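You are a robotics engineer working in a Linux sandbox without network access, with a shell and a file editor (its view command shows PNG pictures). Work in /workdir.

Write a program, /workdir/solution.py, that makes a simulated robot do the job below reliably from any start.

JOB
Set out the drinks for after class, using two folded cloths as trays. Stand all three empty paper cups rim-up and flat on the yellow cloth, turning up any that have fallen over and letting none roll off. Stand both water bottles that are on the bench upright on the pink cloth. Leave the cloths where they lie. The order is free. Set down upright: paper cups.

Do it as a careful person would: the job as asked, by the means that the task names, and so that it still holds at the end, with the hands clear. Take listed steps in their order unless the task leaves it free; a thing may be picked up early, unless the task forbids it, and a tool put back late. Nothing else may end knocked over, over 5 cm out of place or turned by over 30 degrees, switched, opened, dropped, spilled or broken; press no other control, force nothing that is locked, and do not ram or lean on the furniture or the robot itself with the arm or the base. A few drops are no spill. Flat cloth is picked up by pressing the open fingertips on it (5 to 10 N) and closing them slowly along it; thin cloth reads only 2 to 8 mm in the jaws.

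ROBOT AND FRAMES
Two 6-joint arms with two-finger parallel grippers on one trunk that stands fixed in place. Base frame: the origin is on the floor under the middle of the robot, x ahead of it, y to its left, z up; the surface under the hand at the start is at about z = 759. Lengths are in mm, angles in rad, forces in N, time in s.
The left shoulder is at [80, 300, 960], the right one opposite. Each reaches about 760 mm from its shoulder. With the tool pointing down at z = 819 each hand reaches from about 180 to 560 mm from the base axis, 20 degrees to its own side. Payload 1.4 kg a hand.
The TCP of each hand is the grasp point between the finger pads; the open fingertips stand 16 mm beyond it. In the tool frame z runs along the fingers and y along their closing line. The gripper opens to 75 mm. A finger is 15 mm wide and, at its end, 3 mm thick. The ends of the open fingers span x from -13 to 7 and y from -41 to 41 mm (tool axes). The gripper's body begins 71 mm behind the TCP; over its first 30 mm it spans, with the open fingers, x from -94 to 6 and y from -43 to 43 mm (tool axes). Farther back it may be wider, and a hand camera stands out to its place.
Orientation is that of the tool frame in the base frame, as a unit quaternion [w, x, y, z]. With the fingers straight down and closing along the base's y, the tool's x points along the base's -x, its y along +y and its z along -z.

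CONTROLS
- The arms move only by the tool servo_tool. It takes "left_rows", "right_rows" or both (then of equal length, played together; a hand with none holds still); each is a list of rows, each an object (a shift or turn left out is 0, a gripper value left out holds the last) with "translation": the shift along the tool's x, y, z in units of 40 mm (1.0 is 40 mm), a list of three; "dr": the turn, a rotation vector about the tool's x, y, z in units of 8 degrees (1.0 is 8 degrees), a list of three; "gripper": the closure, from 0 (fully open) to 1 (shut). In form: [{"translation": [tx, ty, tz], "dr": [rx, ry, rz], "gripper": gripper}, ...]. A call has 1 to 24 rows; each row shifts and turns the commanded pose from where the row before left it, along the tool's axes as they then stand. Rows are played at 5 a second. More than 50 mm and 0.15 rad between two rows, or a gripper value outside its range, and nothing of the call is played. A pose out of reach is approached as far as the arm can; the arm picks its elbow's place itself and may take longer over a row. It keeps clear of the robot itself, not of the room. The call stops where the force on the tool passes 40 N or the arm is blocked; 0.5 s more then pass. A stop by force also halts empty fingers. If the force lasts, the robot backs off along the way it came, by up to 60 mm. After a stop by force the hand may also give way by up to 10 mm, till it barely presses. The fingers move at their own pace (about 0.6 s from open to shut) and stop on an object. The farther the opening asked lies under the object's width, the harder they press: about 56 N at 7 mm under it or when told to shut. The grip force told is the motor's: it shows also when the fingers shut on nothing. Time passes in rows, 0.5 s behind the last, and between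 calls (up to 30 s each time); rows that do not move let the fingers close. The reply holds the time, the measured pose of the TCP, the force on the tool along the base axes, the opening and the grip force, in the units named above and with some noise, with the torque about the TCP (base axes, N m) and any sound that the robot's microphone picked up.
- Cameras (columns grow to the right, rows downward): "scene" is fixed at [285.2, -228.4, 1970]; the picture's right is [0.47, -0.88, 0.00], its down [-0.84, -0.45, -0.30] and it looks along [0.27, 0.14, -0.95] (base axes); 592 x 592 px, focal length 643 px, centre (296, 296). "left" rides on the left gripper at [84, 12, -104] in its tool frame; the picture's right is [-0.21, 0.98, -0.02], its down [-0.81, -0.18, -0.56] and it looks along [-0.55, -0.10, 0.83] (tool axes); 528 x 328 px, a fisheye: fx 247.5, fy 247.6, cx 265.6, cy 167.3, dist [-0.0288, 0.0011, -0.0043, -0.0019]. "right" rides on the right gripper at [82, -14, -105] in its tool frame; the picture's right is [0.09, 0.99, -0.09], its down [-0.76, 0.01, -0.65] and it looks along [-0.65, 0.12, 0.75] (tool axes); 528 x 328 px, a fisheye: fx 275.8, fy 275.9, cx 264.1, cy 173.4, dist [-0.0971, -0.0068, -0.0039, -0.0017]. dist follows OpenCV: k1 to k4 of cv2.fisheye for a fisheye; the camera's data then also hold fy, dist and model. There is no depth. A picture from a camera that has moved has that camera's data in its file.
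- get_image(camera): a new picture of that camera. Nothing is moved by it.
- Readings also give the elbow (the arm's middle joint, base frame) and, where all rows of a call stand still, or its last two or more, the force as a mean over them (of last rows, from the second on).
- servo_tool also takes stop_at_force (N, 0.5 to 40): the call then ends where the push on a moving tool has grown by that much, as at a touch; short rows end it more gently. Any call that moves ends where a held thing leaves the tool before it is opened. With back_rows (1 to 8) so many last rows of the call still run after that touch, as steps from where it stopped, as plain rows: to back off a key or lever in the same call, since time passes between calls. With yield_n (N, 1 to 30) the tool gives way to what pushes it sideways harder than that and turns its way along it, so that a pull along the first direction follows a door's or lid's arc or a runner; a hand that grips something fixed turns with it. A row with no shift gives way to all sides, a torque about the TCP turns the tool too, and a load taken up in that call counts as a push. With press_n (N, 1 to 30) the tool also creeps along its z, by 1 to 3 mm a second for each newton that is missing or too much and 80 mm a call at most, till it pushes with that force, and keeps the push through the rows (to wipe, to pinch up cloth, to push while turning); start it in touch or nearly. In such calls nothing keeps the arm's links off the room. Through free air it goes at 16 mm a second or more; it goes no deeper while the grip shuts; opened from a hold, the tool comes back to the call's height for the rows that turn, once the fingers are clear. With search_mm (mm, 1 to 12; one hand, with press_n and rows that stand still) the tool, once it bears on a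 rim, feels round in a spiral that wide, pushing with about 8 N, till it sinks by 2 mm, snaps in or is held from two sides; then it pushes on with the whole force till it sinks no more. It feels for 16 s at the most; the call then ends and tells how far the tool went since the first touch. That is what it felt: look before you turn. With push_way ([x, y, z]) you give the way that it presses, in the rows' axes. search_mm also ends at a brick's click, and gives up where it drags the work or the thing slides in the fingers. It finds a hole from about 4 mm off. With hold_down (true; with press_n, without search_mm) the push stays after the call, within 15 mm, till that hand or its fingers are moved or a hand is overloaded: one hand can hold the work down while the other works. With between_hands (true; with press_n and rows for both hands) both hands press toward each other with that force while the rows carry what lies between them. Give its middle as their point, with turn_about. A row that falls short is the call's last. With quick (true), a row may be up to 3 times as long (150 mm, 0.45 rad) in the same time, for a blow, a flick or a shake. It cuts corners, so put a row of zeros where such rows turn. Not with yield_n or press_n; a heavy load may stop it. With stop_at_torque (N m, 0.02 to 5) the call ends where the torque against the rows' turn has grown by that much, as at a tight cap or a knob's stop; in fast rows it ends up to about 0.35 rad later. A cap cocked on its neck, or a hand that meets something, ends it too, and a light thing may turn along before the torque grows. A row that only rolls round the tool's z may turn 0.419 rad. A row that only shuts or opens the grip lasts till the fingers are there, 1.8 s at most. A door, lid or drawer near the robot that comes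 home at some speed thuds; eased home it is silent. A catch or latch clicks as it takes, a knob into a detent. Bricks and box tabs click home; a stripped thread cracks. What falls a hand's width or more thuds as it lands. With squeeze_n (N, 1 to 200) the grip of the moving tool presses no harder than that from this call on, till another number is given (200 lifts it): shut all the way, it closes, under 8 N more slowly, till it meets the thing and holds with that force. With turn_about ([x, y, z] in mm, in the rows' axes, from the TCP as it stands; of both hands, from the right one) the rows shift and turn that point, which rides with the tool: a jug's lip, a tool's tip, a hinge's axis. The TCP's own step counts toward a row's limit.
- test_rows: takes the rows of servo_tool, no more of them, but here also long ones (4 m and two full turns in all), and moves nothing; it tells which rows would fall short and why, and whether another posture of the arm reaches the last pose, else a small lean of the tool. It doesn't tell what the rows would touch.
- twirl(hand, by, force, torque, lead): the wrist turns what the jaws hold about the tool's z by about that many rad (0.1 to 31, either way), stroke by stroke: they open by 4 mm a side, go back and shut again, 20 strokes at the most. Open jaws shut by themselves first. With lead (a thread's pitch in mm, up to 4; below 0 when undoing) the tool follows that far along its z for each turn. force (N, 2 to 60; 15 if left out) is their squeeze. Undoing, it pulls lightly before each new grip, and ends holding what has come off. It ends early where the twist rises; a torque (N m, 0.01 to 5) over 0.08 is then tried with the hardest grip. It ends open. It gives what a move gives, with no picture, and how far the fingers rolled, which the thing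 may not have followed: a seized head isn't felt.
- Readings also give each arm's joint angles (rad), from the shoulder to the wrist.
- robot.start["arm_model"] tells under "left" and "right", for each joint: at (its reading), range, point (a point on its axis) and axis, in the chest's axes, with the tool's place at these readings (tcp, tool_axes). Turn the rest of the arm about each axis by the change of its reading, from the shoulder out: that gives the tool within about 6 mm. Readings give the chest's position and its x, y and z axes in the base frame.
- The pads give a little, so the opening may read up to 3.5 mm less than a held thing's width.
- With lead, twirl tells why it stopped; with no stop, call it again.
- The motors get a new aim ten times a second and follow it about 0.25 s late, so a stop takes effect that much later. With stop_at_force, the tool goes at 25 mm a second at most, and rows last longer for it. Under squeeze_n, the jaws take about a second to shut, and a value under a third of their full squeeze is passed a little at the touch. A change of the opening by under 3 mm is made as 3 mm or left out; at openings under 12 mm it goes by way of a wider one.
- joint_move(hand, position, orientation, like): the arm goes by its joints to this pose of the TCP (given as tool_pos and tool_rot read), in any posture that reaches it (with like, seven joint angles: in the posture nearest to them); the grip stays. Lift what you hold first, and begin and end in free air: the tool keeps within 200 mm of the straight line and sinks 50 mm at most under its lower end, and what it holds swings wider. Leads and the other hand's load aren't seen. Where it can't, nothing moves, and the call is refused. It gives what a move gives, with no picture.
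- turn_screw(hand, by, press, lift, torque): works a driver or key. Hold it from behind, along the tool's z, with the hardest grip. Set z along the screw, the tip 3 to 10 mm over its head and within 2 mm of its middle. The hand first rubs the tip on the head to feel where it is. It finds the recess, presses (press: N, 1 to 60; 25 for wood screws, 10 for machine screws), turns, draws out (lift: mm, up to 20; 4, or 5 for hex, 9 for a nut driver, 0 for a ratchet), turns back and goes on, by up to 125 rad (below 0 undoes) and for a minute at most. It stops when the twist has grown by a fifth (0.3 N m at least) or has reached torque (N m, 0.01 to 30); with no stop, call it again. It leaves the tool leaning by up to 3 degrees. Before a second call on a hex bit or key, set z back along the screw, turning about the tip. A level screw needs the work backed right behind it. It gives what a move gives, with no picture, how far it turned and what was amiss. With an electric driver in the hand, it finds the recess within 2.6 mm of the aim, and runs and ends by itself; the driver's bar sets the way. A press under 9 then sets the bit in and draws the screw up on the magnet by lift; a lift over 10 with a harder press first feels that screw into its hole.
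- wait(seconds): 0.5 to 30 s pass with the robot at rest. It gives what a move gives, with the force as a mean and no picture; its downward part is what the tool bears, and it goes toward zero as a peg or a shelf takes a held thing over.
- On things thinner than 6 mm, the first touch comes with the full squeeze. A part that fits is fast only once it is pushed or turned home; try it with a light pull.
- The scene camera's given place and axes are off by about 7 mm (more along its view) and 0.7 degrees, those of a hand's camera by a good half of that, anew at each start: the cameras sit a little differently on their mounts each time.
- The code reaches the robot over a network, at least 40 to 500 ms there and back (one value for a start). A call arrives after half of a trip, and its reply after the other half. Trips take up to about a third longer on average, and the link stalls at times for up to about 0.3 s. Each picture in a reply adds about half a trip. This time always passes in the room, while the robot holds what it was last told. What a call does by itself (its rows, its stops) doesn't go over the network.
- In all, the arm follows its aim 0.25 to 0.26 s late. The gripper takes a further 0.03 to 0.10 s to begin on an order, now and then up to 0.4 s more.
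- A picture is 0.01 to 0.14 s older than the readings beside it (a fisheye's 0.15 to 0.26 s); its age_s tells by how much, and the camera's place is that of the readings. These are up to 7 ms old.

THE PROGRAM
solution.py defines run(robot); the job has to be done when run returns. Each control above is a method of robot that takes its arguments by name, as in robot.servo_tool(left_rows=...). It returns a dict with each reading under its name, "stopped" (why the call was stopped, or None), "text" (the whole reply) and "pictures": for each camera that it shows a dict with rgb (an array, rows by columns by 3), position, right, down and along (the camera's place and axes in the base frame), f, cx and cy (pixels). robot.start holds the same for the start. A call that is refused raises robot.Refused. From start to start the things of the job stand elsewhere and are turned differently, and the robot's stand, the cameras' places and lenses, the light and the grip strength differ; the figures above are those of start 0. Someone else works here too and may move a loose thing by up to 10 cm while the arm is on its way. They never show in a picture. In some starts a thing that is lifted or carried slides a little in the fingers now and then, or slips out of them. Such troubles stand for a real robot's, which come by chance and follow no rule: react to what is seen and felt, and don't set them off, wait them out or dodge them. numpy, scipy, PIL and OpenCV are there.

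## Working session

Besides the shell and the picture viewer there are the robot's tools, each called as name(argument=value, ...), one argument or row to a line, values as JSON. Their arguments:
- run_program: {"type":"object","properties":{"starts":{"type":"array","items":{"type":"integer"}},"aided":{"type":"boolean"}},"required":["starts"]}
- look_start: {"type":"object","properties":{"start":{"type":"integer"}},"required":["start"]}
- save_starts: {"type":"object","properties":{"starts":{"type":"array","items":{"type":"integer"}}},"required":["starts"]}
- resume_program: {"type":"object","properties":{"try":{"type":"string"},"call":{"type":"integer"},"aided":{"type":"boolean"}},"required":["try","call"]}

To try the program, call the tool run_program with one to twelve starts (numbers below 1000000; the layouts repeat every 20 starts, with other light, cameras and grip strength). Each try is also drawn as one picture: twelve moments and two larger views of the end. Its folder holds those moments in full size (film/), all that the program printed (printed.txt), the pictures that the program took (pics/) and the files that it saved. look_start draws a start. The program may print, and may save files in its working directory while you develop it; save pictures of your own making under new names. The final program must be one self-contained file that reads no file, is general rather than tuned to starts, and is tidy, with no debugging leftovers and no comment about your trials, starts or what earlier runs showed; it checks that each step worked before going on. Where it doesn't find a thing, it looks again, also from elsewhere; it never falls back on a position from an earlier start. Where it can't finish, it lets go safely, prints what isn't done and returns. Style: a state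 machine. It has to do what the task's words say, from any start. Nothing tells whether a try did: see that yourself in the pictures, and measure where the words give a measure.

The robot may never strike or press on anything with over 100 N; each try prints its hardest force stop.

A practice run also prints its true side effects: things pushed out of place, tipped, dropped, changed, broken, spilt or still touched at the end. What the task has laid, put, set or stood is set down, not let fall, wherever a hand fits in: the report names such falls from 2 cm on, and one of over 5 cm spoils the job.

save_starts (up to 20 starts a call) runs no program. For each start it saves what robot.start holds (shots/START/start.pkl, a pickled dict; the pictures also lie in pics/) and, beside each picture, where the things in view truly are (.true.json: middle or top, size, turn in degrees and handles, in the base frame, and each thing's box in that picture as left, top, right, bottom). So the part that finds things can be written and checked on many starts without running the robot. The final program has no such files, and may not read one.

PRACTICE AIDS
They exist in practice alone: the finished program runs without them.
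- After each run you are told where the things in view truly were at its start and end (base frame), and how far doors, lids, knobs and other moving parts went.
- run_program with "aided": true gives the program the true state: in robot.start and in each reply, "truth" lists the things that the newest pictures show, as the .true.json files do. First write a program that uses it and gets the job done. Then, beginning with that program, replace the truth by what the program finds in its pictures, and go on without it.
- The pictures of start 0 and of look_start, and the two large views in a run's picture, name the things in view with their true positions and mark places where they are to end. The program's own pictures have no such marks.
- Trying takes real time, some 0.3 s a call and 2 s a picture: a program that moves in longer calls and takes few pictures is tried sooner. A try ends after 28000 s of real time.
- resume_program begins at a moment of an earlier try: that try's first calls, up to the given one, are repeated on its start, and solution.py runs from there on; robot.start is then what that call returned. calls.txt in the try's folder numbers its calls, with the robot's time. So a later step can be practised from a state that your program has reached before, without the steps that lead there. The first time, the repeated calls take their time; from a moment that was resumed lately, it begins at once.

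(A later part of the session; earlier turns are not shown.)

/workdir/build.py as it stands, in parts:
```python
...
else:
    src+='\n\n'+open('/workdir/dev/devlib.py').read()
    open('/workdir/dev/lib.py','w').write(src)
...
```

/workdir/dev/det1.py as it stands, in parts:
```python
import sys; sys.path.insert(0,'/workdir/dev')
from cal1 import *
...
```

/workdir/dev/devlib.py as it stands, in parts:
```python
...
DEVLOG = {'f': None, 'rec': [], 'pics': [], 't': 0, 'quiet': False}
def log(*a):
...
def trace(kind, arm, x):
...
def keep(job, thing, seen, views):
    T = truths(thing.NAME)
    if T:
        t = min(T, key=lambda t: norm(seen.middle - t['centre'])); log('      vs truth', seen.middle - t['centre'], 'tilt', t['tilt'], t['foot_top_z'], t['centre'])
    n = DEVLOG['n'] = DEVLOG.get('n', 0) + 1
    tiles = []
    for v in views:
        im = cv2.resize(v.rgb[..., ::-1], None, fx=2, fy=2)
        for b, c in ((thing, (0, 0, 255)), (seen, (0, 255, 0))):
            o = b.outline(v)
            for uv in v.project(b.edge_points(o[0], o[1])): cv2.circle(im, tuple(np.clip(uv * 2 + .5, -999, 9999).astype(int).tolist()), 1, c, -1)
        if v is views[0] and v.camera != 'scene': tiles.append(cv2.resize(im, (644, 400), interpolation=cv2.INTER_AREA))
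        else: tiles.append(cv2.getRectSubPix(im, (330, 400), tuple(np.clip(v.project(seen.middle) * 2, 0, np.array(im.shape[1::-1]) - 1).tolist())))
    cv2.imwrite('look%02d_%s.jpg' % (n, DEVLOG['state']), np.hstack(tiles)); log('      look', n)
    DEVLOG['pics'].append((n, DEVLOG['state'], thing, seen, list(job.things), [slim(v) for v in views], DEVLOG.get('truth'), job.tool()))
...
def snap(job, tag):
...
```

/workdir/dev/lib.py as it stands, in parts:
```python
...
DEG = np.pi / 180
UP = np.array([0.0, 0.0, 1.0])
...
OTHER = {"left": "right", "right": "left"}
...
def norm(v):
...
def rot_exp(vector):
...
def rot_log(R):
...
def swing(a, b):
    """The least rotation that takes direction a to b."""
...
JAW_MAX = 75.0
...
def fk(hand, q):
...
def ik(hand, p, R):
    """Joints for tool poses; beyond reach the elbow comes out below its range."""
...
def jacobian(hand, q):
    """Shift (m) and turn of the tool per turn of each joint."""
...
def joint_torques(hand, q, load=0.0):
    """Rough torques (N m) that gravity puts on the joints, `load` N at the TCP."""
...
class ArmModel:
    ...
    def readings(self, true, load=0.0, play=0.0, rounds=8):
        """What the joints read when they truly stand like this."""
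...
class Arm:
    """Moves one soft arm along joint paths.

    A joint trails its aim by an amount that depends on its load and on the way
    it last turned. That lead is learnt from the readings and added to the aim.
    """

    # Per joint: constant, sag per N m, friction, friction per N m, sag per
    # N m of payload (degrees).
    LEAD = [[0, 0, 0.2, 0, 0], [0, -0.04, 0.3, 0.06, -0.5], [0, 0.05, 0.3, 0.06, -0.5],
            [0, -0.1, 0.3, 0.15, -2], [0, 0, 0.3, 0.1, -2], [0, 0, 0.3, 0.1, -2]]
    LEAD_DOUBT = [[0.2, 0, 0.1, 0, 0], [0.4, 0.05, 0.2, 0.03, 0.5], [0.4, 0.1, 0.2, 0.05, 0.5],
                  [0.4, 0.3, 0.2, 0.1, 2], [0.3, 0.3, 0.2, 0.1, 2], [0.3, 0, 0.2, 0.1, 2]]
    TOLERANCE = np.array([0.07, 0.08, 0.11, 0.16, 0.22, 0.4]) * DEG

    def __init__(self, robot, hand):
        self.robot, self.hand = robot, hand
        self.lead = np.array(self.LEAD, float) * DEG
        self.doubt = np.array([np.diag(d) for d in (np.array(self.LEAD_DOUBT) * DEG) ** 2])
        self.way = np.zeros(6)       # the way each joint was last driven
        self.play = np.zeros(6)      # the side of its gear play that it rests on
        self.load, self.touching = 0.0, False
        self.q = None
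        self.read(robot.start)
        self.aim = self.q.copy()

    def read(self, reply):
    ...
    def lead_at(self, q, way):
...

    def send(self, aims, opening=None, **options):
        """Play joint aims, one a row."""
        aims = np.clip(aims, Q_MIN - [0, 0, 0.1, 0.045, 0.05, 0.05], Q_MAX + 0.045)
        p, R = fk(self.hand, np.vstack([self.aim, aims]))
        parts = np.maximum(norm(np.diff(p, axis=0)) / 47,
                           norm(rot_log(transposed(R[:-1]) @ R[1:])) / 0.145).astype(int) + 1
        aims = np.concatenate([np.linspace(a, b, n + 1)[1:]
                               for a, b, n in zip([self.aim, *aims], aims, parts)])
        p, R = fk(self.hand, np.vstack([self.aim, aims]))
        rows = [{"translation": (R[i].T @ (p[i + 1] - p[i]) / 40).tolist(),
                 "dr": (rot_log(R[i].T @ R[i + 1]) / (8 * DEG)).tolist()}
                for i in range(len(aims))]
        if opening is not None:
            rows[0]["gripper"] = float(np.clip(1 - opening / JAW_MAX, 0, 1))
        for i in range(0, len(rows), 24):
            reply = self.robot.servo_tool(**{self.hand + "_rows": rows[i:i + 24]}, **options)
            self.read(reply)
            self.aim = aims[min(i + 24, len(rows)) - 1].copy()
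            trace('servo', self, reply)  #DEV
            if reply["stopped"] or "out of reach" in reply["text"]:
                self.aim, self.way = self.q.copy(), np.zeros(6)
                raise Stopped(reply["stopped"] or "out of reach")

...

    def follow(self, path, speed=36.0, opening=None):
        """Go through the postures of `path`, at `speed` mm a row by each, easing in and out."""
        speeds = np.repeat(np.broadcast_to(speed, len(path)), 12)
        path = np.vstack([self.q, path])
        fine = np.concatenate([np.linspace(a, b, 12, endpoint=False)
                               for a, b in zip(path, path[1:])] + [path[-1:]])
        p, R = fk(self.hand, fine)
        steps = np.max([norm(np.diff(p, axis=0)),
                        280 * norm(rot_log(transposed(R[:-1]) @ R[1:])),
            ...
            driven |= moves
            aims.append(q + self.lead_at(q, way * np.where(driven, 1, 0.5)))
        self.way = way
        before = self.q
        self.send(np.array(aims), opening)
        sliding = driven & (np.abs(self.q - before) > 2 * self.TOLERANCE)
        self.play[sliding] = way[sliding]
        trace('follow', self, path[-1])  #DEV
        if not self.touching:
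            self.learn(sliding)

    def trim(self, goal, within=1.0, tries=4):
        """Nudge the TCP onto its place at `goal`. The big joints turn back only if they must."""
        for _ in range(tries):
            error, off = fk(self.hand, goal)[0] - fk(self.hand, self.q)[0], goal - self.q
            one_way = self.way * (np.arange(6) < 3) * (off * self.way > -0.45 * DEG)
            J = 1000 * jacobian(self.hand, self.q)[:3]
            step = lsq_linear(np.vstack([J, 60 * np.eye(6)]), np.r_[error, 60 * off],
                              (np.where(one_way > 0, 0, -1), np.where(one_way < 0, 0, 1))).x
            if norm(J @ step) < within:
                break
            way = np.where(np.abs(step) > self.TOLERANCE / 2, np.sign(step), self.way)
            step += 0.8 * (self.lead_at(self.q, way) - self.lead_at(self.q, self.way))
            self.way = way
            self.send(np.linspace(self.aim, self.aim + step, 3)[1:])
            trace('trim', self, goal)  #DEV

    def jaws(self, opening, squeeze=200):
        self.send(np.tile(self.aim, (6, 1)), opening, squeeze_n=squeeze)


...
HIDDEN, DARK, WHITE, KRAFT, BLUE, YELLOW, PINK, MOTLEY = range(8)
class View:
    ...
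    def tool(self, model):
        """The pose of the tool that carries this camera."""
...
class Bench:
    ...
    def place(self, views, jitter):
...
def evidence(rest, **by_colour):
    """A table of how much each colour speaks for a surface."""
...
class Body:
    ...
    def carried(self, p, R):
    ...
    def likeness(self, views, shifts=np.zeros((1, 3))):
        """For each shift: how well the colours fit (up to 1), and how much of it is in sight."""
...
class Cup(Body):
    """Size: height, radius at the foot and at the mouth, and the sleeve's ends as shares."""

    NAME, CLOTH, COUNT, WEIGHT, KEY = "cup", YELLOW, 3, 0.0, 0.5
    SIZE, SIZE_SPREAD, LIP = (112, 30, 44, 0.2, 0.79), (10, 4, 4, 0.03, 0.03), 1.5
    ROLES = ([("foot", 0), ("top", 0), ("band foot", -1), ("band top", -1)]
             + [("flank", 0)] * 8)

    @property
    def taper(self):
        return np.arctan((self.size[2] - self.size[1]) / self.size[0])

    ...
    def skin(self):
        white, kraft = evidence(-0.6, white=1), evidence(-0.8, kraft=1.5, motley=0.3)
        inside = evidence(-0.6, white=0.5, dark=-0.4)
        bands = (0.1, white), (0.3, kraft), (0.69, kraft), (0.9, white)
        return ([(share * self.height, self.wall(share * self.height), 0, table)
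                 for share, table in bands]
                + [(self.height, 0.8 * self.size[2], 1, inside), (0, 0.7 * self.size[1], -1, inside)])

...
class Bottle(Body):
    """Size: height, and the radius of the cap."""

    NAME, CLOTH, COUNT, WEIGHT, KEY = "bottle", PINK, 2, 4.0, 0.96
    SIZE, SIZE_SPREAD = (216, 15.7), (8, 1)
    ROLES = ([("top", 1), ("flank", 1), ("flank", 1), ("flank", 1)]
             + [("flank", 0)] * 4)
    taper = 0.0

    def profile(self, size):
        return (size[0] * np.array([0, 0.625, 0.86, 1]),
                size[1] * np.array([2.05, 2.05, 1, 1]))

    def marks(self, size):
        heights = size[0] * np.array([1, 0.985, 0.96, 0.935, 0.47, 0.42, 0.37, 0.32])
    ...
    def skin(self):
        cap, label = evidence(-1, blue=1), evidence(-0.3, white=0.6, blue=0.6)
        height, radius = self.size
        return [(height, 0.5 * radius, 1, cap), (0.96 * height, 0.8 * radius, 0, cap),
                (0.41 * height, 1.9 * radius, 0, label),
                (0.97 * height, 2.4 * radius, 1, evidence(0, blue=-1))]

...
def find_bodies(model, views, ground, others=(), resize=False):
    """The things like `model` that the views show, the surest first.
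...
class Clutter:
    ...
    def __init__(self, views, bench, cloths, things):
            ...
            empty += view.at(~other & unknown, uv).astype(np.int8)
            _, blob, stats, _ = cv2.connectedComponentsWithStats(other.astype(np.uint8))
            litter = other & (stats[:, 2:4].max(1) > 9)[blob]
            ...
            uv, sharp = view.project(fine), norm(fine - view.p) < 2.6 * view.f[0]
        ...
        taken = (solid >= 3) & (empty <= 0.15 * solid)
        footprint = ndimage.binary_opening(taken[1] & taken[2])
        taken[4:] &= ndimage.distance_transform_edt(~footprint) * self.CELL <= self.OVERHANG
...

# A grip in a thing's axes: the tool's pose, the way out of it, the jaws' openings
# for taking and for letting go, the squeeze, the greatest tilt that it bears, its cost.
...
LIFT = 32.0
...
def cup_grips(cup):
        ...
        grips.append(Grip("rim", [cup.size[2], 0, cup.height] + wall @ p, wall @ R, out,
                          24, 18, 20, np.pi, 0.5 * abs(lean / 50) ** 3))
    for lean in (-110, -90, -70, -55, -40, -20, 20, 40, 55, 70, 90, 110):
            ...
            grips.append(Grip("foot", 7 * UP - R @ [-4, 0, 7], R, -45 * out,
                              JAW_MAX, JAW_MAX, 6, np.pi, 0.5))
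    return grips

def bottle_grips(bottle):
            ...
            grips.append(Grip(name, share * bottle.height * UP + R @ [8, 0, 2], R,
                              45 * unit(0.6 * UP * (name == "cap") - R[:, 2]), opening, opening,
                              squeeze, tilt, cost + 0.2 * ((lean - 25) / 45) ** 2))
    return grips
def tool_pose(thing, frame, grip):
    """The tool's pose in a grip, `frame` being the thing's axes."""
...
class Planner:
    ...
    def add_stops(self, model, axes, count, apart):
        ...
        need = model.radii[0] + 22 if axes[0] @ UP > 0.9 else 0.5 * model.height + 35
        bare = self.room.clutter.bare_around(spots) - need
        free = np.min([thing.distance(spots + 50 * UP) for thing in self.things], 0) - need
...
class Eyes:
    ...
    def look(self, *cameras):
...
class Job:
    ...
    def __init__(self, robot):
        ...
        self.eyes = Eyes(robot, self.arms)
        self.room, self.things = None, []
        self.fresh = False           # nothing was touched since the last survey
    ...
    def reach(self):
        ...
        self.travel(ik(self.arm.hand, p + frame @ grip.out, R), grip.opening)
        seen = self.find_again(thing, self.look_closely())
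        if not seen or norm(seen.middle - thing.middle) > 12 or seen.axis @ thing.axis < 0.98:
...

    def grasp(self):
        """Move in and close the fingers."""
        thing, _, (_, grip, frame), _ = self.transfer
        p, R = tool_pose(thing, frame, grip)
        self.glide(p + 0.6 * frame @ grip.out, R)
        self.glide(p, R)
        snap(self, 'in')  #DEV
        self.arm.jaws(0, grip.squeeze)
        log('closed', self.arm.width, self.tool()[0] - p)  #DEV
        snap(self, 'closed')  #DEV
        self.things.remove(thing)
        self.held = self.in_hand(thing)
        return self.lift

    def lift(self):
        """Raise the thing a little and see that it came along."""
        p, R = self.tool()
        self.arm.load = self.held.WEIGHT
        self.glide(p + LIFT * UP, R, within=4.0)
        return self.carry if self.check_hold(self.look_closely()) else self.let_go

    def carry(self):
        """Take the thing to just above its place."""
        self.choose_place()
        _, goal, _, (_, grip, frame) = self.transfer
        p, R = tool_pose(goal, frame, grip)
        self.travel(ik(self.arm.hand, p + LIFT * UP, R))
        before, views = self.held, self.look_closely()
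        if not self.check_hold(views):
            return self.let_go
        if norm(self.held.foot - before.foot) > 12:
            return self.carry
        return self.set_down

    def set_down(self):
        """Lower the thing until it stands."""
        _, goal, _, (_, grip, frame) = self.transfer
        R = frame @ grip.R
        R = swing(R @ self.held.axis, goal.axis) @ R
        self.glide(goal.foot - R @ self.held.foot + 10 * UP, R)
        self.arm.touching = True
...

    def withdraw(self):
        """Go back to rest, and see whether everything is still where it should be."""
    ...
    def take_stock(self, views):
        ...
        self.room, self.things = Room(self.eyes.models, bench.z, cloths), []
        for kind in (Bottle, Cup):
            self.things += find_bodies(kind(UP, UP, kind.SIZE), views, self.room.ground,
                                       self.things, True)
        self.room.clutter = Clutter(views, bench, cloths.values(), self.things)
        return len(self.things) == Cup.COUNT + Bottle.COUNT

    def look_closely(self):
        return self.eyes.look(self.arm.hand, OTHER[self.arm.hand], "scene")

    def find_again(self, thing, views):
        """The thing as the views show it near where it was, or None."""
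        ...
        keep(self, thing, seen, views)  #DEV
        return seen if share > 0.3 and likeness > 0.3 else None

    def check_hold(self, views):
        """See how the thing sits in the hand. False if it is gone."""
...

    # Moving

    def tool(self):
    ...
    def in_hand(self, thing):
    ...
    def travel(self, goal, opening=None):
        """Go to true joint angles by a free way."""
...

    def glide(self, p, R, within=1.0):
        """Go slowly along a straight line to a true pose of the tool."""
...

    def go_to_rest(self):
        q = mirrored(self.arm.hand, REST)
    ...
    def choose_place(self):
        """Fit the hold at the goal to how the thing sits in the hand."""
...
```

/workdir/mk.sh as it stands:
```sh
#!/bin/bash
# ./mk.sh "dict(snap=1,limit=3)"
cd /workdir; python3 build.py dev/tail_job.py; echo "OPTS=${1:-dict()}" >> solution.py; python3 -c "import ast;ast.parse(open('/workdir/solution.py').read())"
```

View /workdir/my/a.png

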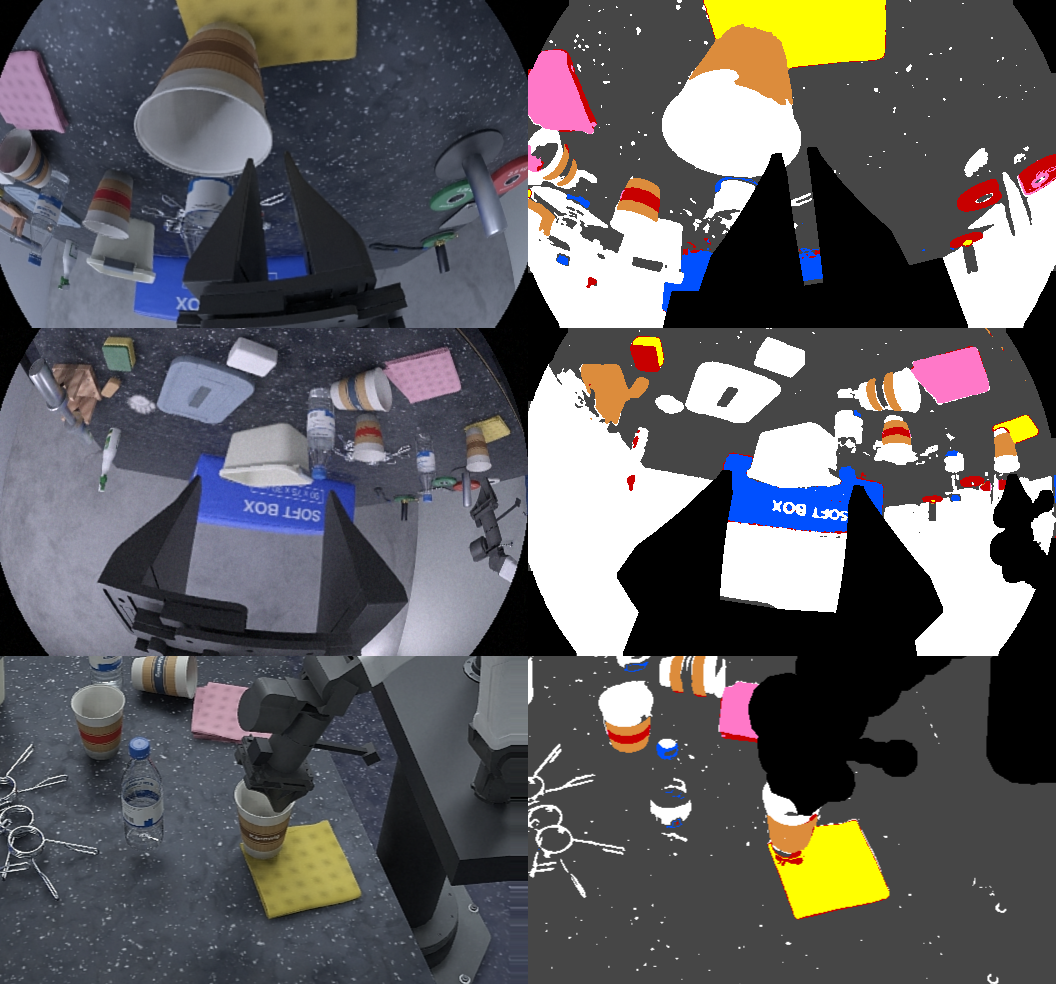

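```bash
cd /workdir && cat > dev/ed.py <<'E'
def ed(f,*pairs):
    import glob
    f=glob.glob('/workdir/src/%s*'%f)[0] if f[0].isdigit() else f
    s=open(f).read()
    for a,b in zip(pairs[::2],pairs[1::2]):
        if isinstance(a,tuple):
            i=s.index(a[0]); j=s.index(a[1],i+1) if a[1] else len(s); s=s[:i]+b+s[j:]
        else:
            assert s.count(a)==1,(s.count(a),a); s=s.replace(a,b)
    open(f,'w').write(s)
E
python3 - <<'E'
import sys; sys.path.insert(0,'/workdir/dev')
from ed import ed
ed('50',
'''        white, kraft = evidence(-0.6, white=1), evidence(-0.8, kraft=1.5, motley=0.3)
''','''        white, kraft = evidence(-0.6, white=1, dark=-0.4), evidence(-0.8, kraft=1.5, motley=0.3)
        shaded = evidence(-0.6, white=0.5, dark=0, kraft=0, motley=0)
''',"bands = (0.1, white)","bands = (0.1, shaded)",
'''    ROLES = ([("top", 1), ("flank", 1), ("flank", 1), ("flank", 1)]
             + [("flank", 0)] * 4)''','''    ROLES = [("top", 0)] + [("flank", 0)] * 7''',
"cap, label = evidence(-1, blue=1), evidence","cap, label = evidence(-0.8, blue=1, white=-0.2), evidence")
ed('60',"ndimage.binary_opening(taken[1] & taken[2])","ndimage.binary_opening(taken[1] & taken[2] | taken[3] & taken[4])")
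ed('20',
("    # Per joint: constant","    TOLERANCE"),'''    # Per joint: constant, sag per N m, friction, friction per N m, sag per
    # N m of payload (degrees).
    LEAD = [[0, 0, 0.2, 0, 0], [0, -0.04, 0.3, 0.06, -0.72], [0, 0.05, 0.3, 0.06, -0.72],
            [0, -0.1, 0.3, 0.15, -5.7], [0, 0, 0.3, 0.1, -5.7], [0, 0, 0.3, 0.1, -5.7]]
    LEAD_DOUBT = [[0.2, 0, 0.1, 0, 0], [0.4, 0.05, 0.2, 0.03, 0.2], [0.4, 0.1, 0.2, 0.05, 0.3],
                  [0.4, 0.3, 0.2, 0.1, 1], [0.3, 0.3, 0.2, 0.1, 1], [0.3, 0, 0.2, 0.1, 1]]
''',
'''    def send(self''','''    def weigh(self):
        """Correct the load by how much more, or less, the arm sags than it should."""
        sag = self.lead[:, 4] * (joint_torques(self.hand, self.q, 1.0)
                                 - joint_torques(self.hand, self.q))
        more = self.aim - self.q - self.lead_at(self.q, self.way)
        self.load = float(np.clip(self.load + sag @ more / (sag @ sag), 0.1, 9.0))

    def send(self''',
"def follow(self, path, speed=36.0, opening=None):","def follow(self, path, speed=36.0, opening=None, learning=True):",
"if not self.touching:","if learning:",
"self.load, self.touching = 0.0, False","self.load = 0.0",
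("    def trim(","    def jaws"),'''    def nudge(self, goal):
        """Bring the TCP nearer to its place at `goal`. The big joints turn back only if they must."""
        error, off = fk(self.hand, goal)[0] - fk(self.hand, self.q)[0], goal - self.q
        one_way = self.way * (np.arange(6) < 3) * (off * self.way > -0.45 * DEG)
        step = lsq_linear(np.vstack([1000 * jacobian(self.hand, self.q)[:3], 90 * np.eye(6)]),
                          0.85 * np.r_[error, 45 * off],
                          (np.where(one_way > 0, 0, -1), np.where(one_way < 0, 0, 1))).x
        way = np.where(np.abs(step) > self.TOLERANCE, np.sign(step), self.way)
        step += 0.7 * (self.lead_at(self.q, way) - self.lead_at(self.q, self.way))
        self.way = way
        self.send(np.linspace(self.aim, self.aim + step, 3)[1:])
        trace('trim', self, goal)  #DEV

    def unload(self):
        """Stop bearing the load, so that it comes to rest on what is under it."""
        before, self.load = self.lead_at(self.q, self.way), 0.0
        self.send(self.aim + np.linspace(0, self.lead_at(self.q, self.way) - before, 7)[1:])

''')
ed('70',"cost + 0.2 * ((lean - 25) / 45) ** 2","cost + 0.5 * abs((lean - 20) / 50) ** 3")
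ed('80',
("    def grasp(","    def withdraw"),'''    def grasp(self):
        """Move in and close the fingers."""
        thing, _, (_, grip, frame), _ = self.transfer
        p, R = tool_pose(thing, frame, grip)
        self.glide(p + 0.6 * frame @ grip.out, R, R / [4, grip.leeway, 5])
        self.glide(p, R, R / [3.5, grip.leeway, 3.5])
        snap(self, 'in')  #DEV
        self.arm.jaws(0, grip.squeeze)
        log('closed', self.arm.width, self.tool()[0] - p)  #DEV
        snap(self, 'closed')  #DEV
        if not self.holding():
            return self.let_go
        self.things.remove(thing)
        self.held = self.in_hand(thing)
        return self.lift

    def lift(self):
        """Raise the thing a little, taking up its weight, and see that it came along."""
        p, R = self.tool()
        for share in (0.5, 0.7, 0.85) if self.held.HEAVY else ():
            self.arm.load += 1.0 - share
            self.glide(p + share * LIFT * UP, R, learning=False)
            self.arm.weigh()
            log('   load', self.arm.load)  #DEV
        self.glide(p + LIFT * UP, R, np.eye(3) / 8)
        return self.carry if self.check_hold(self.arm.hand) else self.let_go

    def carry(self):
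        """Take the thing to just above its place."""
        self.choose_place()
        _, goal, _, (_, grip, frame) = self.transfer
        p, R = tool_pose(goal, frame, grip)
        self.travel(ik(self.arm.hand, p + LIFT * UP, R))
        before = self.held
        if not self.check_hold(*self.cameras()):
            return self.let_go
        if norm(self.held.foot - before.foot) > 15:
            return self.carry
        return self.set_down

    def set_down(self):
        """Lower the thing until it stands."""
        _, goal, _, (_, grip, frame) = self.transfer
        R = frame @ grip.R
        R = swing(R @ self.held.axis, goal.axis) @ R
        p = goal.foot - R @ self.held.foot
        self.glide(p + 11 * UP, R, np.eye(3) / [2, 2, 4])
        self.glide(p, R, np.eye(3) / [3, 3, 4], learning=False)
        log('down', self.held.carried(*self.tool()).foot - goal.foot)  #DEV
        if self.held.HEAVY:
            self.arm.unload()
            log('unloaded', self.held.carried(*self.tool()).foot - goal.foot)  #DEV
        snap(self, 'down')  #DEV
        return self.let_go

    def let_go(self):
        """Open the fingers and draw them off the thing."""
        grip = self.transfer.pick.grip
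        p, R = self.tool()
        thing = self.held.carried(p, R) if self.held else None
        self.held, self.arm.load = None, 0.0
        self.arm.jaws(grip.release)
        snap(self, 'open')  #DEV
        self.glide(p + R @ grip.R.T @ grip.out, R)
        if not thing:
            return self.retire
        seen = self.find_again(thing, self.eyes.look(self.arm.hand))
        self.things.append(seen or thing)
        return self.withdraw

''',
"self.check_hold(self.look_closely()) else self.let_go\n        return self.retire if","self.check_hold(*self.cameras()) else self.let_go\n        return self.retire if",
"self.find_again(thing, self.look_closely())","self.find_again(thing, self.eyes.look(*self.cameras()))",
("        for kind in (Bottle, Cup):","        self.room.clutter"),'''        for kind in (Bottle, Cup):
            found = find_bodies(kind(UP, UP, self.sizes.get(kind, kind.SIZE)), views,
                                self.room.ground, self.things, kind not in self.sizes)
            if found:
                self.sizes[kind] = np.median([thing.size for thing in found], axis=0)
            self.things += found
''',
"self.room, self.things = None, []","self.room, self.things, self.sizes = None, [], {}",
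("    def look_closely","    def find_again"),'''    def cameras(self):
        return self.arm.hand, OTHER[self.arm.hand], "scene"

''',
"return seen if share > 0.3 and likeness > 0.3 else None","return seen if share > 0.3 and share + max(likeness, 0) > 0.75 else None",
("    def check_hold","    # Moving"),'''    def holding(self):
        return self.arm.width > 0.35 * self.transfer.pick.grip.width

    def check_hold(self, *cameras):
        """See how the thing sits in the hand. False if it is gone."""
        seen = self.find_again(self.held.carried(*self.tool()), self.eyes.look(*cameras))
        self.held = None if not self.holding() else self.in_hand(seen) if seen else self.held
        return self.holding()

    def unchanged(self, views):
        for thing in self.things:
            if thing.likeness(views)[1][0] > 0.25:
                seen = self.find_again(thing, views)
                if not seen or norm(seen.middle - thing.middle) > 8:
                    return False
        return True

''',
("    def glide","    def go_to_rest"),'''    def glide(self, p, R, gauge=np.zeros((3, 3)), learning=True):
        """Go slowly and straight to a true pose of the tool, until the miss @ gauge is under 1."""
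        arm, model = self.arm, self.eyes.models[self.arm.hand]
        start, turned = self.tool()
        shares = np.linspace(0, 1, 5)[1:, None]
        true = ik(arm.hand, start + shares * (p - start),
                  rot_exp(shares * rot_log(R @ turned.T)) @ turned)
        arm.follow(model.readings(true, arm.load), 9.0, learning=learning)
        e0 = [self.tool()[0] - p]  #DEV
        for _ in range(4):
            if norm((self.tool()[0] - p) @ gauge) < 1:
                break
            arm.nudge(model.readings(true[-1], arm.load, arm.play))
            e0.append(self.tool()[0] - p)  #DEV
        log('   glide', *np.round(e0, 1), 'rot', (rot_log(self.tool()[1] @ R.T) / DEG).round(1), 'q', arm.q)  #DEV

''')
ed('70',('# A grip in a thing','Hold ='),'''# A grip in a thing's axes: the tool's pose and the way out of it; the jaws' width for
# taking, holding and letting go; how far off the jaws may be; the squeeze; the
# greatest tilt of the thing that it bears; and its cost.
Grip = namedtuple("Grip", "name p R out opening width release leeway squeeze tilt cost")
''',"24, 18, 20, np.pi,","24, 4, 18, 2.2, 20, np.pi,","JAW_MAX, JAW_MAX, 6, np.pi, 0.5))","JAW_MAX, 60, JAW_MAX, 1.6, 8, np.pi, 0.5))",
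"opening, opening,\n                              squeeze,","opening, 30, opening,\n                              2.5, squeeze,")
ed('50','WEIGHT, KEY = "cup", YELLOW, 3, 0.0','HEAVY, KEY = "cup", YELLOW, 3, False','WEIGHT, KEY = "bottle", PINK, 2, 4.0','HEAVY, KEY = "bottle", PINK, 2, True')
ed('/workdir/dev/devlib.py',"    n = DEVLOG['n'] = DEVLOG.get('n', 0) + 1\n    tiles","    if DEVLOG.get('last') is views: return\n    DEVLOG['last'] = views\n    n = DEVLOG['n'] = DEVLOG.get('n', 0) + 1\n    tiles",
"    if T:\n        t = min(T, key=lambda t: norm(seen","    if T and DEVLOG['state'] != 'withdraw':\n        t = min(T, key=lambda t: norm(seen")
E
sed -i 's/WEIGHT/HEAVY/' src/75_course.py; ./mk.sh "dict(limit=9)"; (python3 dev/det1.py 0 1 2 3 4 5 6 7 8 9 > /tmp/a.txt & python3 dev/det1.py 10 11 12 13 14 15 16 17 19 38 >/tmp/b.txt; wait; cat /tmp/a.txt /tmp/b.txt | cut -d'|' -f1-3)
```

```text
007_start0  3.3s 2 3 | [-1 -1  2] 0 | [-2 -2  2] 0 
008_start1  3.4s 2 3 | [0 0 2] 0 | [0 0 2] 0 
008_start2  3.7s 2 3 | [0 1 1] 0 | [0 1 1] 0 
009_start3  3.6s 2 3 | [0 0 1] 0 | [ 0 -2  1] 0 
008_start4  3.6s 2 3 | [-1 -2  1] 0 | [ 0 -2  1] 0 
008_start5  3.3s 2 3 | [0 1 0] 0 | [1 2 0] 0 
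008_start6  10.0s 2 3 | [ 1 -1  3] 0 | [ 1 -1  2] 0 
008_start7  3.9s 2 3 | [0 1 1] 0 | [1 1 0] 0 
008_start8  3.9s 2 3 | [0 2 2] 0 | [0 3 2] 0 
008_start9  3.8s 2 3 | [ 0 -1  1] 0 | [-1 -1  0] 0 
009_start10  3.3s 2 3 | [2 4 1] 0 | [-1  4  1] 1 
008_start11  3.5s 2 3 | [-1  1  1] 0 | [0 2 1] 0 
009_start12  3.5s 2 3 | [-1  0  1] 0 | [-1  0  1] 0 
008_start13  3.1s 2 3 | [ 1 -2  1] 0 | [ 1 -1  0] 1 
008_start14  3.1s 2 3 | [-1  1  1] 1 | [-1 -1  0] 0 
008_start15  3.3s 2 3 | [ 0 -3  1] 0 | [-1 -2  1] 0 
009_start16  3.5s 2 3 | [-2 -1  1] 0 | [0 0 1] 0 
009_start17  3.8s 2 3 | [1 0 1] 0 | [0 0 1] 0 
009_start19  4.2s 2 3 | [0 3 1] 0 | [-1  3  2] 0 
007_start38  3.9s 2 3 | [-2 -3  1] 0 | [-3 -2  1] 0 
```

run_program(
  starts=[0,1,2,13],
  aided=true,
)

```text
start 0: the program ran to its end; ended at 666 s after 396 calls; force stops 0; side effects: none; picture: runs/013_start0/film.png
truly, at the start (base frame, mm): paper cup middle [582.0, -20.0, 816.0], turned 87.0 degrees; folded cleaning cloth middle [460.0, 22.0, 768.0]; paper cup middle [634.0, -396.0, 798.0], turned 18.0 degrees; paper cup middle [653.0, -93.0, 813.0], turned 178.0 degrees; water bottle middle [601.0, 50.0, 865.0], turned 80.0 degrees; folded cleaning cloth middle [520.0, 257.0, 768.0]; water bottle middle [650.0, -276.0, 865.0], turned 143.0 degrees; chalk block middle [556.0, -451.0, 778.0], turned -48.0 degrees; lid middle [650.0, -276.0, 968.0], turned 143.0 degrees; lid middle [601.0, 50.0, 968.0], turned 80.0 degrees; silver collar handle middle [787.0, 176.0, 781.0], turned to -0.0 degrees (shut 0.0, open 42.0); spring collar middle [783.0, 197.0, 776.0], turned 139.0 degrees
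truly, at the end (base frame, mm): paper cup middle [502.0, -34.0, 828.0], turned 110.0 degrees; folded cleaning cloth middle [461.0, 22.0, 767.0]; paper cup middle [515.0, 76.0, 827.0], turned 31.0 degrees; paper cup middle [414.0, 35.0, 829.0], turned -130.0 degrees; water bottle middle [507.0, 303.0, 876.0], turned 106.0 degrees; folded cleaning cloth middle [520.0, 257.0, 767.0]; water bottle middle [534.0, 209.0, 873.0], turned -143.0 degrees; lid middle [506.0, 306.0, 979.0], turned 106.0 degrees; lid middle [533.0, 206.0, 976.0], turned -143.0 degrees; chalk block middle [556.0, -451.0, 778.0], turned -48.0 degrees
truly, parts that move: silver collar handle turns from 0 (shut) to 42 (open) degrees: -0 at the start, -0 to -0 on the way, -0 at the end; silver collar handle turns from 0 (shut) to 42 (open) degrees: -0 at the start, -0 to -0 on the way, -0 at the end; silver collar handle turns from 0 (shut) to 42 (open) degrees: -0 at the start, -0 to -0 on the way, -0 at the end; silver collar handle turns from 0 (shut) to 42 (open) degrees: 0 at the start, 0 to 0 on the way, 0 at the end; silver collar handle turns from 0 (shut) to 42 (open) degrees: -0 at the start, -0 to -0 on the way, -0 at the end; cream box front latch turns from 0 (shut) to 100 (open) degrees: 30 at the start, 30 to 30 on the way, 30 at the end; grey lid handle slides from 0 (shut) to 12 (open) mm: -0 at the start, -0 to -0 on the way, -0 at the end
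NOT done: 1 of 3 cups stand on the yellow cloth.
Done: 2 of 2 bottles stand on the pink cloth.
transfers 6 surveys 2 stops 0 real 749 cpu 69

start 1: the program ran to its end; ended at 566 s after 368 calls; force stops 0; side effects: none; picture: runs/013_start1/film.png
truly, at the start (base frame, mm): paper cup middle [545.0, 320.0, 800.0], turned 73.0 degrees; folded cleaning cloth middle [384.0, 350.0, 770.0]; paper cup middle [567.0, -121.0, 800.0], turned 76.0 degrees; paper cup middle [694.0, 39.0, 819.0], turned 77.0 degrees; water bottle middle [627.0, 261.0, 867.0], turned 13.0 degrees; folded cleaning cloth middle [438.0, -28.0, 770.0]; water bottle middle [681.0, -143.0, 867.0], turned -138.0 degrees; chalk block middle [626.0, -353.0, 781.0], turned 0.0 degrees; lid middle [681.0, -143.0, 971.0], turned -138.0 degrees; plate post middle [644.0, 759.0, 846.0], turned -43.0 degrees
truly, at the end (base frame, mm): paper cup middle [334.0, 348.0, 835.0], turned -178.0 degrees; folded cleaning cloth middle [385.0, 350.0, 769.0]; paper cup middle [425.0, 409.0, 834.0], turned -169.0 degrees; paper cup middle [436.0, 302.0, 834.0], turned 143.0 degrees; water bottle middle [415.0, 6.0, 879.0], turned -53.0 degrees; folded cleaning cloth middle [438.0, -28.0, 769.0]; water bottle middle [465.0, -72.0, 875.0], turned -112.0 degrees; lid middle [462.0, -76.0, 979.0], turned -112.0 degrees; chalk block middle [626.0, -353.0, 781.0], turned 0.0 degrees; lid middle [415.0, 8.0, 983.0], turned -53.0 degrees
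truly, parts that move: silver collar handle turns from 0 (shut) to 42 (open) degrees: -0 at the start, -0 to -0 on the way, -0 at the end; silver collar handle turns from 0 (shut) to 42 (open) degrees: -0 at the start, -0 to -0 on the way, -0 at the end; silver collar handle turns from 0 (shut) to 42 (open) degrees: 0 at the start, 0 to 0 on the way, 0 at the end; cream box front latch turns from 0 (shut) to 100 (open) degrees: 30 at the start, 30 to 30 on the way, 30 at the end; silver collar handle turns from 0 (shut) to 42 (open) degrees: -0 at the start, -0 to -0 on the way, -0 at the end; silver collar handle turns from 0 (shut) to 42 (open) degrees: -0 at the start, -0 to -0 on the way, -0 at the end; grey lid handle slides from 0 (shut) to 12 (open) mm: -0 at the start, -0 to -0 on the way, -0 at the end
Done: 3 of 3 cups stand on the yellow cloth.
Done: 2 of 2 bottles stand on the pink cloth.
transfers 5 surveys 2 stops 0 real 618 cpu 45

start 2: the program ran to its end; ended at 671 s after 367 calls; force stops 0; side effects: none; picture: runs/013_start2/film.png
truly, at the start (base frame, mm): paper cup middle [675.0, 181.0, 793.0], turned 8.0 degrees; folded cleaning cloth middle [438.0, 408.0, 765.0]; paper cup middle [614.0, -279.0, 793.0], turned 48.0 degrees; paper cup middle [602.0, -5.0, 813.0], turned -2.0 degrees; water bottle middle [562.0, 224.0, 862.0], turned 84.0 degrees; folded cleaning cloth middle [444.0, 2.0, 765.0]; water bottle middle [504.0, -176.0, 862.0], turned 46.0 degrees; chalk block middle [479.0, -420.0, 786.0], turned 5.0 degrees; lid middle [504.0, -176.0, 966.0], turned 46.0 degrees; lid middle [562.0, 224.0, 966.0], turned 84.0 degrees; cream box front latch middle [755.0, -149.0, 908.0], turned to 30.0 degrees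 (shut 0.0, open 100.0); grey lid handle middle [761.0, -483.0, 773.0], slid to -0.0 (shut 0.0, open 12.0); box lid middle [761.0, -483.0, 767.0], turned -40.0 degrees; silver collar handle middle [801.0, 167.0, 779.0], turned to -0.0 degrees (shut 0.0, open 42.0); spring collar middle [799.0, 188.0, 773.0], turned 132.0 degrees; sponge middle [579.0, -696.0, 772.0]
truly, at the end (base frame, mm): paper cup middle [675.0, 181.0, 793.0], turned 8.0 degrees; folded cleaning cloth middle [438.0, 409.0, 764.0]; paper cup middle [397.0, 386.0, 827.0], turned -178.0 degrees; paper cup middle [444.0, 478.0, 828.0], turned 42.0 degrees; water bottle middle [466.0, 45.0, 874.0], turned 61.0 degrees; folded cleaning cloth middle [444.0, 2.0, 764.0]; water bottle middle [421.0, -41.0, 871.0], turned 91.0 degrees; chalk block middle [479.0, -420.0, 786.0], turned 5.0 degrees; lid middle [419.0, -41.0, 974.0], turned 91.0 degrees; lid middle [468.0, 48.0, 978.0], turned 61.0 degrees
truly, parts that move: cream box front latch turns from 0 (shut) to 100 (open) degrees: 30 at the start, 30 to 30 on the way, 30 at the end; grey lid handle slides from 0 (shut) to 12 (open) mm: -0 at the start, -0 to -0 on the way, -0 at the end; silver collar handle turns from 0 (shut) to 42 (open) degrees: -0 at the start, -0 to -0 on the way, -0 at the end; silver collar handle turns from 0 (shut) to 42 (open) degrees: -0 at the start, -0 to -0 on the way, -0 at the end; silver collar handle turns from 0 (shut) to 42 (open) degrees: -0 at the start, -0 to -0 on the way, -0 at the end; silver collar handle turns from 0 (shut) to 42 (open) degrees: -0 at the start, -0 to -0 on the way, -0 at the end; silver collar handle turns from 0 (shut) to 42 (open) degrees: 0 at the start, 0 to 0 on the way, 0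 at the end
NOT done: 0 of 3 cups stand on the yellow cloth.
Done: 2 of 2 bottles stand on the pink cloth.
transfers 5 surveys 2 stops 0 real 771 cpu 88

start 13: the program ran to its end; ended at 641 s after 401 calls; force stops 0; side effects: none; picture: runs/013_start13/film.png
truly, at the start (base frame, mm): paper cup middle [729.0, 231.0, 826.0], turned 174.0 degrees; folded cleaning cloth middle [446.0, 27.0, 779.0]; paper cup middle [458.0, -136.0, 804.0], turned -149.0 degrees; paper cup middle [724.0, 23.0, 825.0], turned -21.0 degrees; water bottle middle [653.0, 250.0, 876.0], turned 167.0 degrees; folded cleaning cloth middle [481.0, 360.0, 779.0]; water bottle middle [503.0, -215.0, 876.0], turned -146.0 degrees; lid middle [503.0, -215.0, 979.0], turned -146.0 degrees; chalk block middle [655.0, -325.0, 789.0], turned -35.0 degrees; lid middle [653.0, 250.0, 979.0], turned 167.0 degrees; sponge middle [618.0, -600.0, 786.0]
truly, at the end (base frame, mm): paper cup middle [471.0, 92.0, 843.0], turned 141.0 degrees; folded cleaning cloth middle [446.0, 27.0, 778.0]; paper cup middle [408.0, 4.0, 840.0], turned -22.0 degrees; paper cup middle [510.0, 5.0, 841.0], turned -69.0 degrees; water bottle middle [437.0, 346.0, 887.0], turned 177.0 degrees; folded cleaning cloth middle [482.0, 360.0, 777.0]; water bottle middle [530.0, 367.0, 884.0], turned -80.0 degrees; lid middle [433.0, 345.0, 991.0], turned 177.0 degrees; lid middle [531.0, 366.0, 988.0], turned -80.0 degrees; chalk block middle [655.0, -325.0, 789.0], turned -35.0 degrees; sponge middle [618.0, -600.0, 786.0]
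truly, parts that move: silver collar handle turns from 0 (shut) to 42 (open) degrees: -0 at the start, -0 to -0 on the way, -0 at the end; silver collar handle turns from 0 (shut) to 42 (open) degrees: -0 at the start, -0 to -0 on the way, -0 at the end; silver collar handle turns from 0 (shut) to 42 (open) degrees: -0 at the start, -0 to -0 on the way, -0 at the end; silver collar handle turns from 0 (shut) to 42 (open) degrees: -0 at the start, -0 to -0 on the way, -0 at the end; cream box front latch turns from 0 (shut) to 100 (open) degrees: 30 at the start, 30 to 30 on the way, 30 at the end; grey lid handle slides from 0 (shut) to 12 (open) mm: -0 at the start, -0 to -0 on the way, -0 at the end; silver collar handle turns from 0 (shut) to 42 (open) degrees: 0 at the start, 0 to 0 on the way, 0 at the end; silver collar handle turns from 0 (shut) to 42 (open) degrees: -0 at the start, -0 to -0 on the way, -0 at the end
NOT done: 0 of 3 cups stand on the yellow cloth.
Done: 2 of 2 bottles stand on the pink cloth.
transfers 6 surveys 2 stops 0 real 745 cpu 66
```

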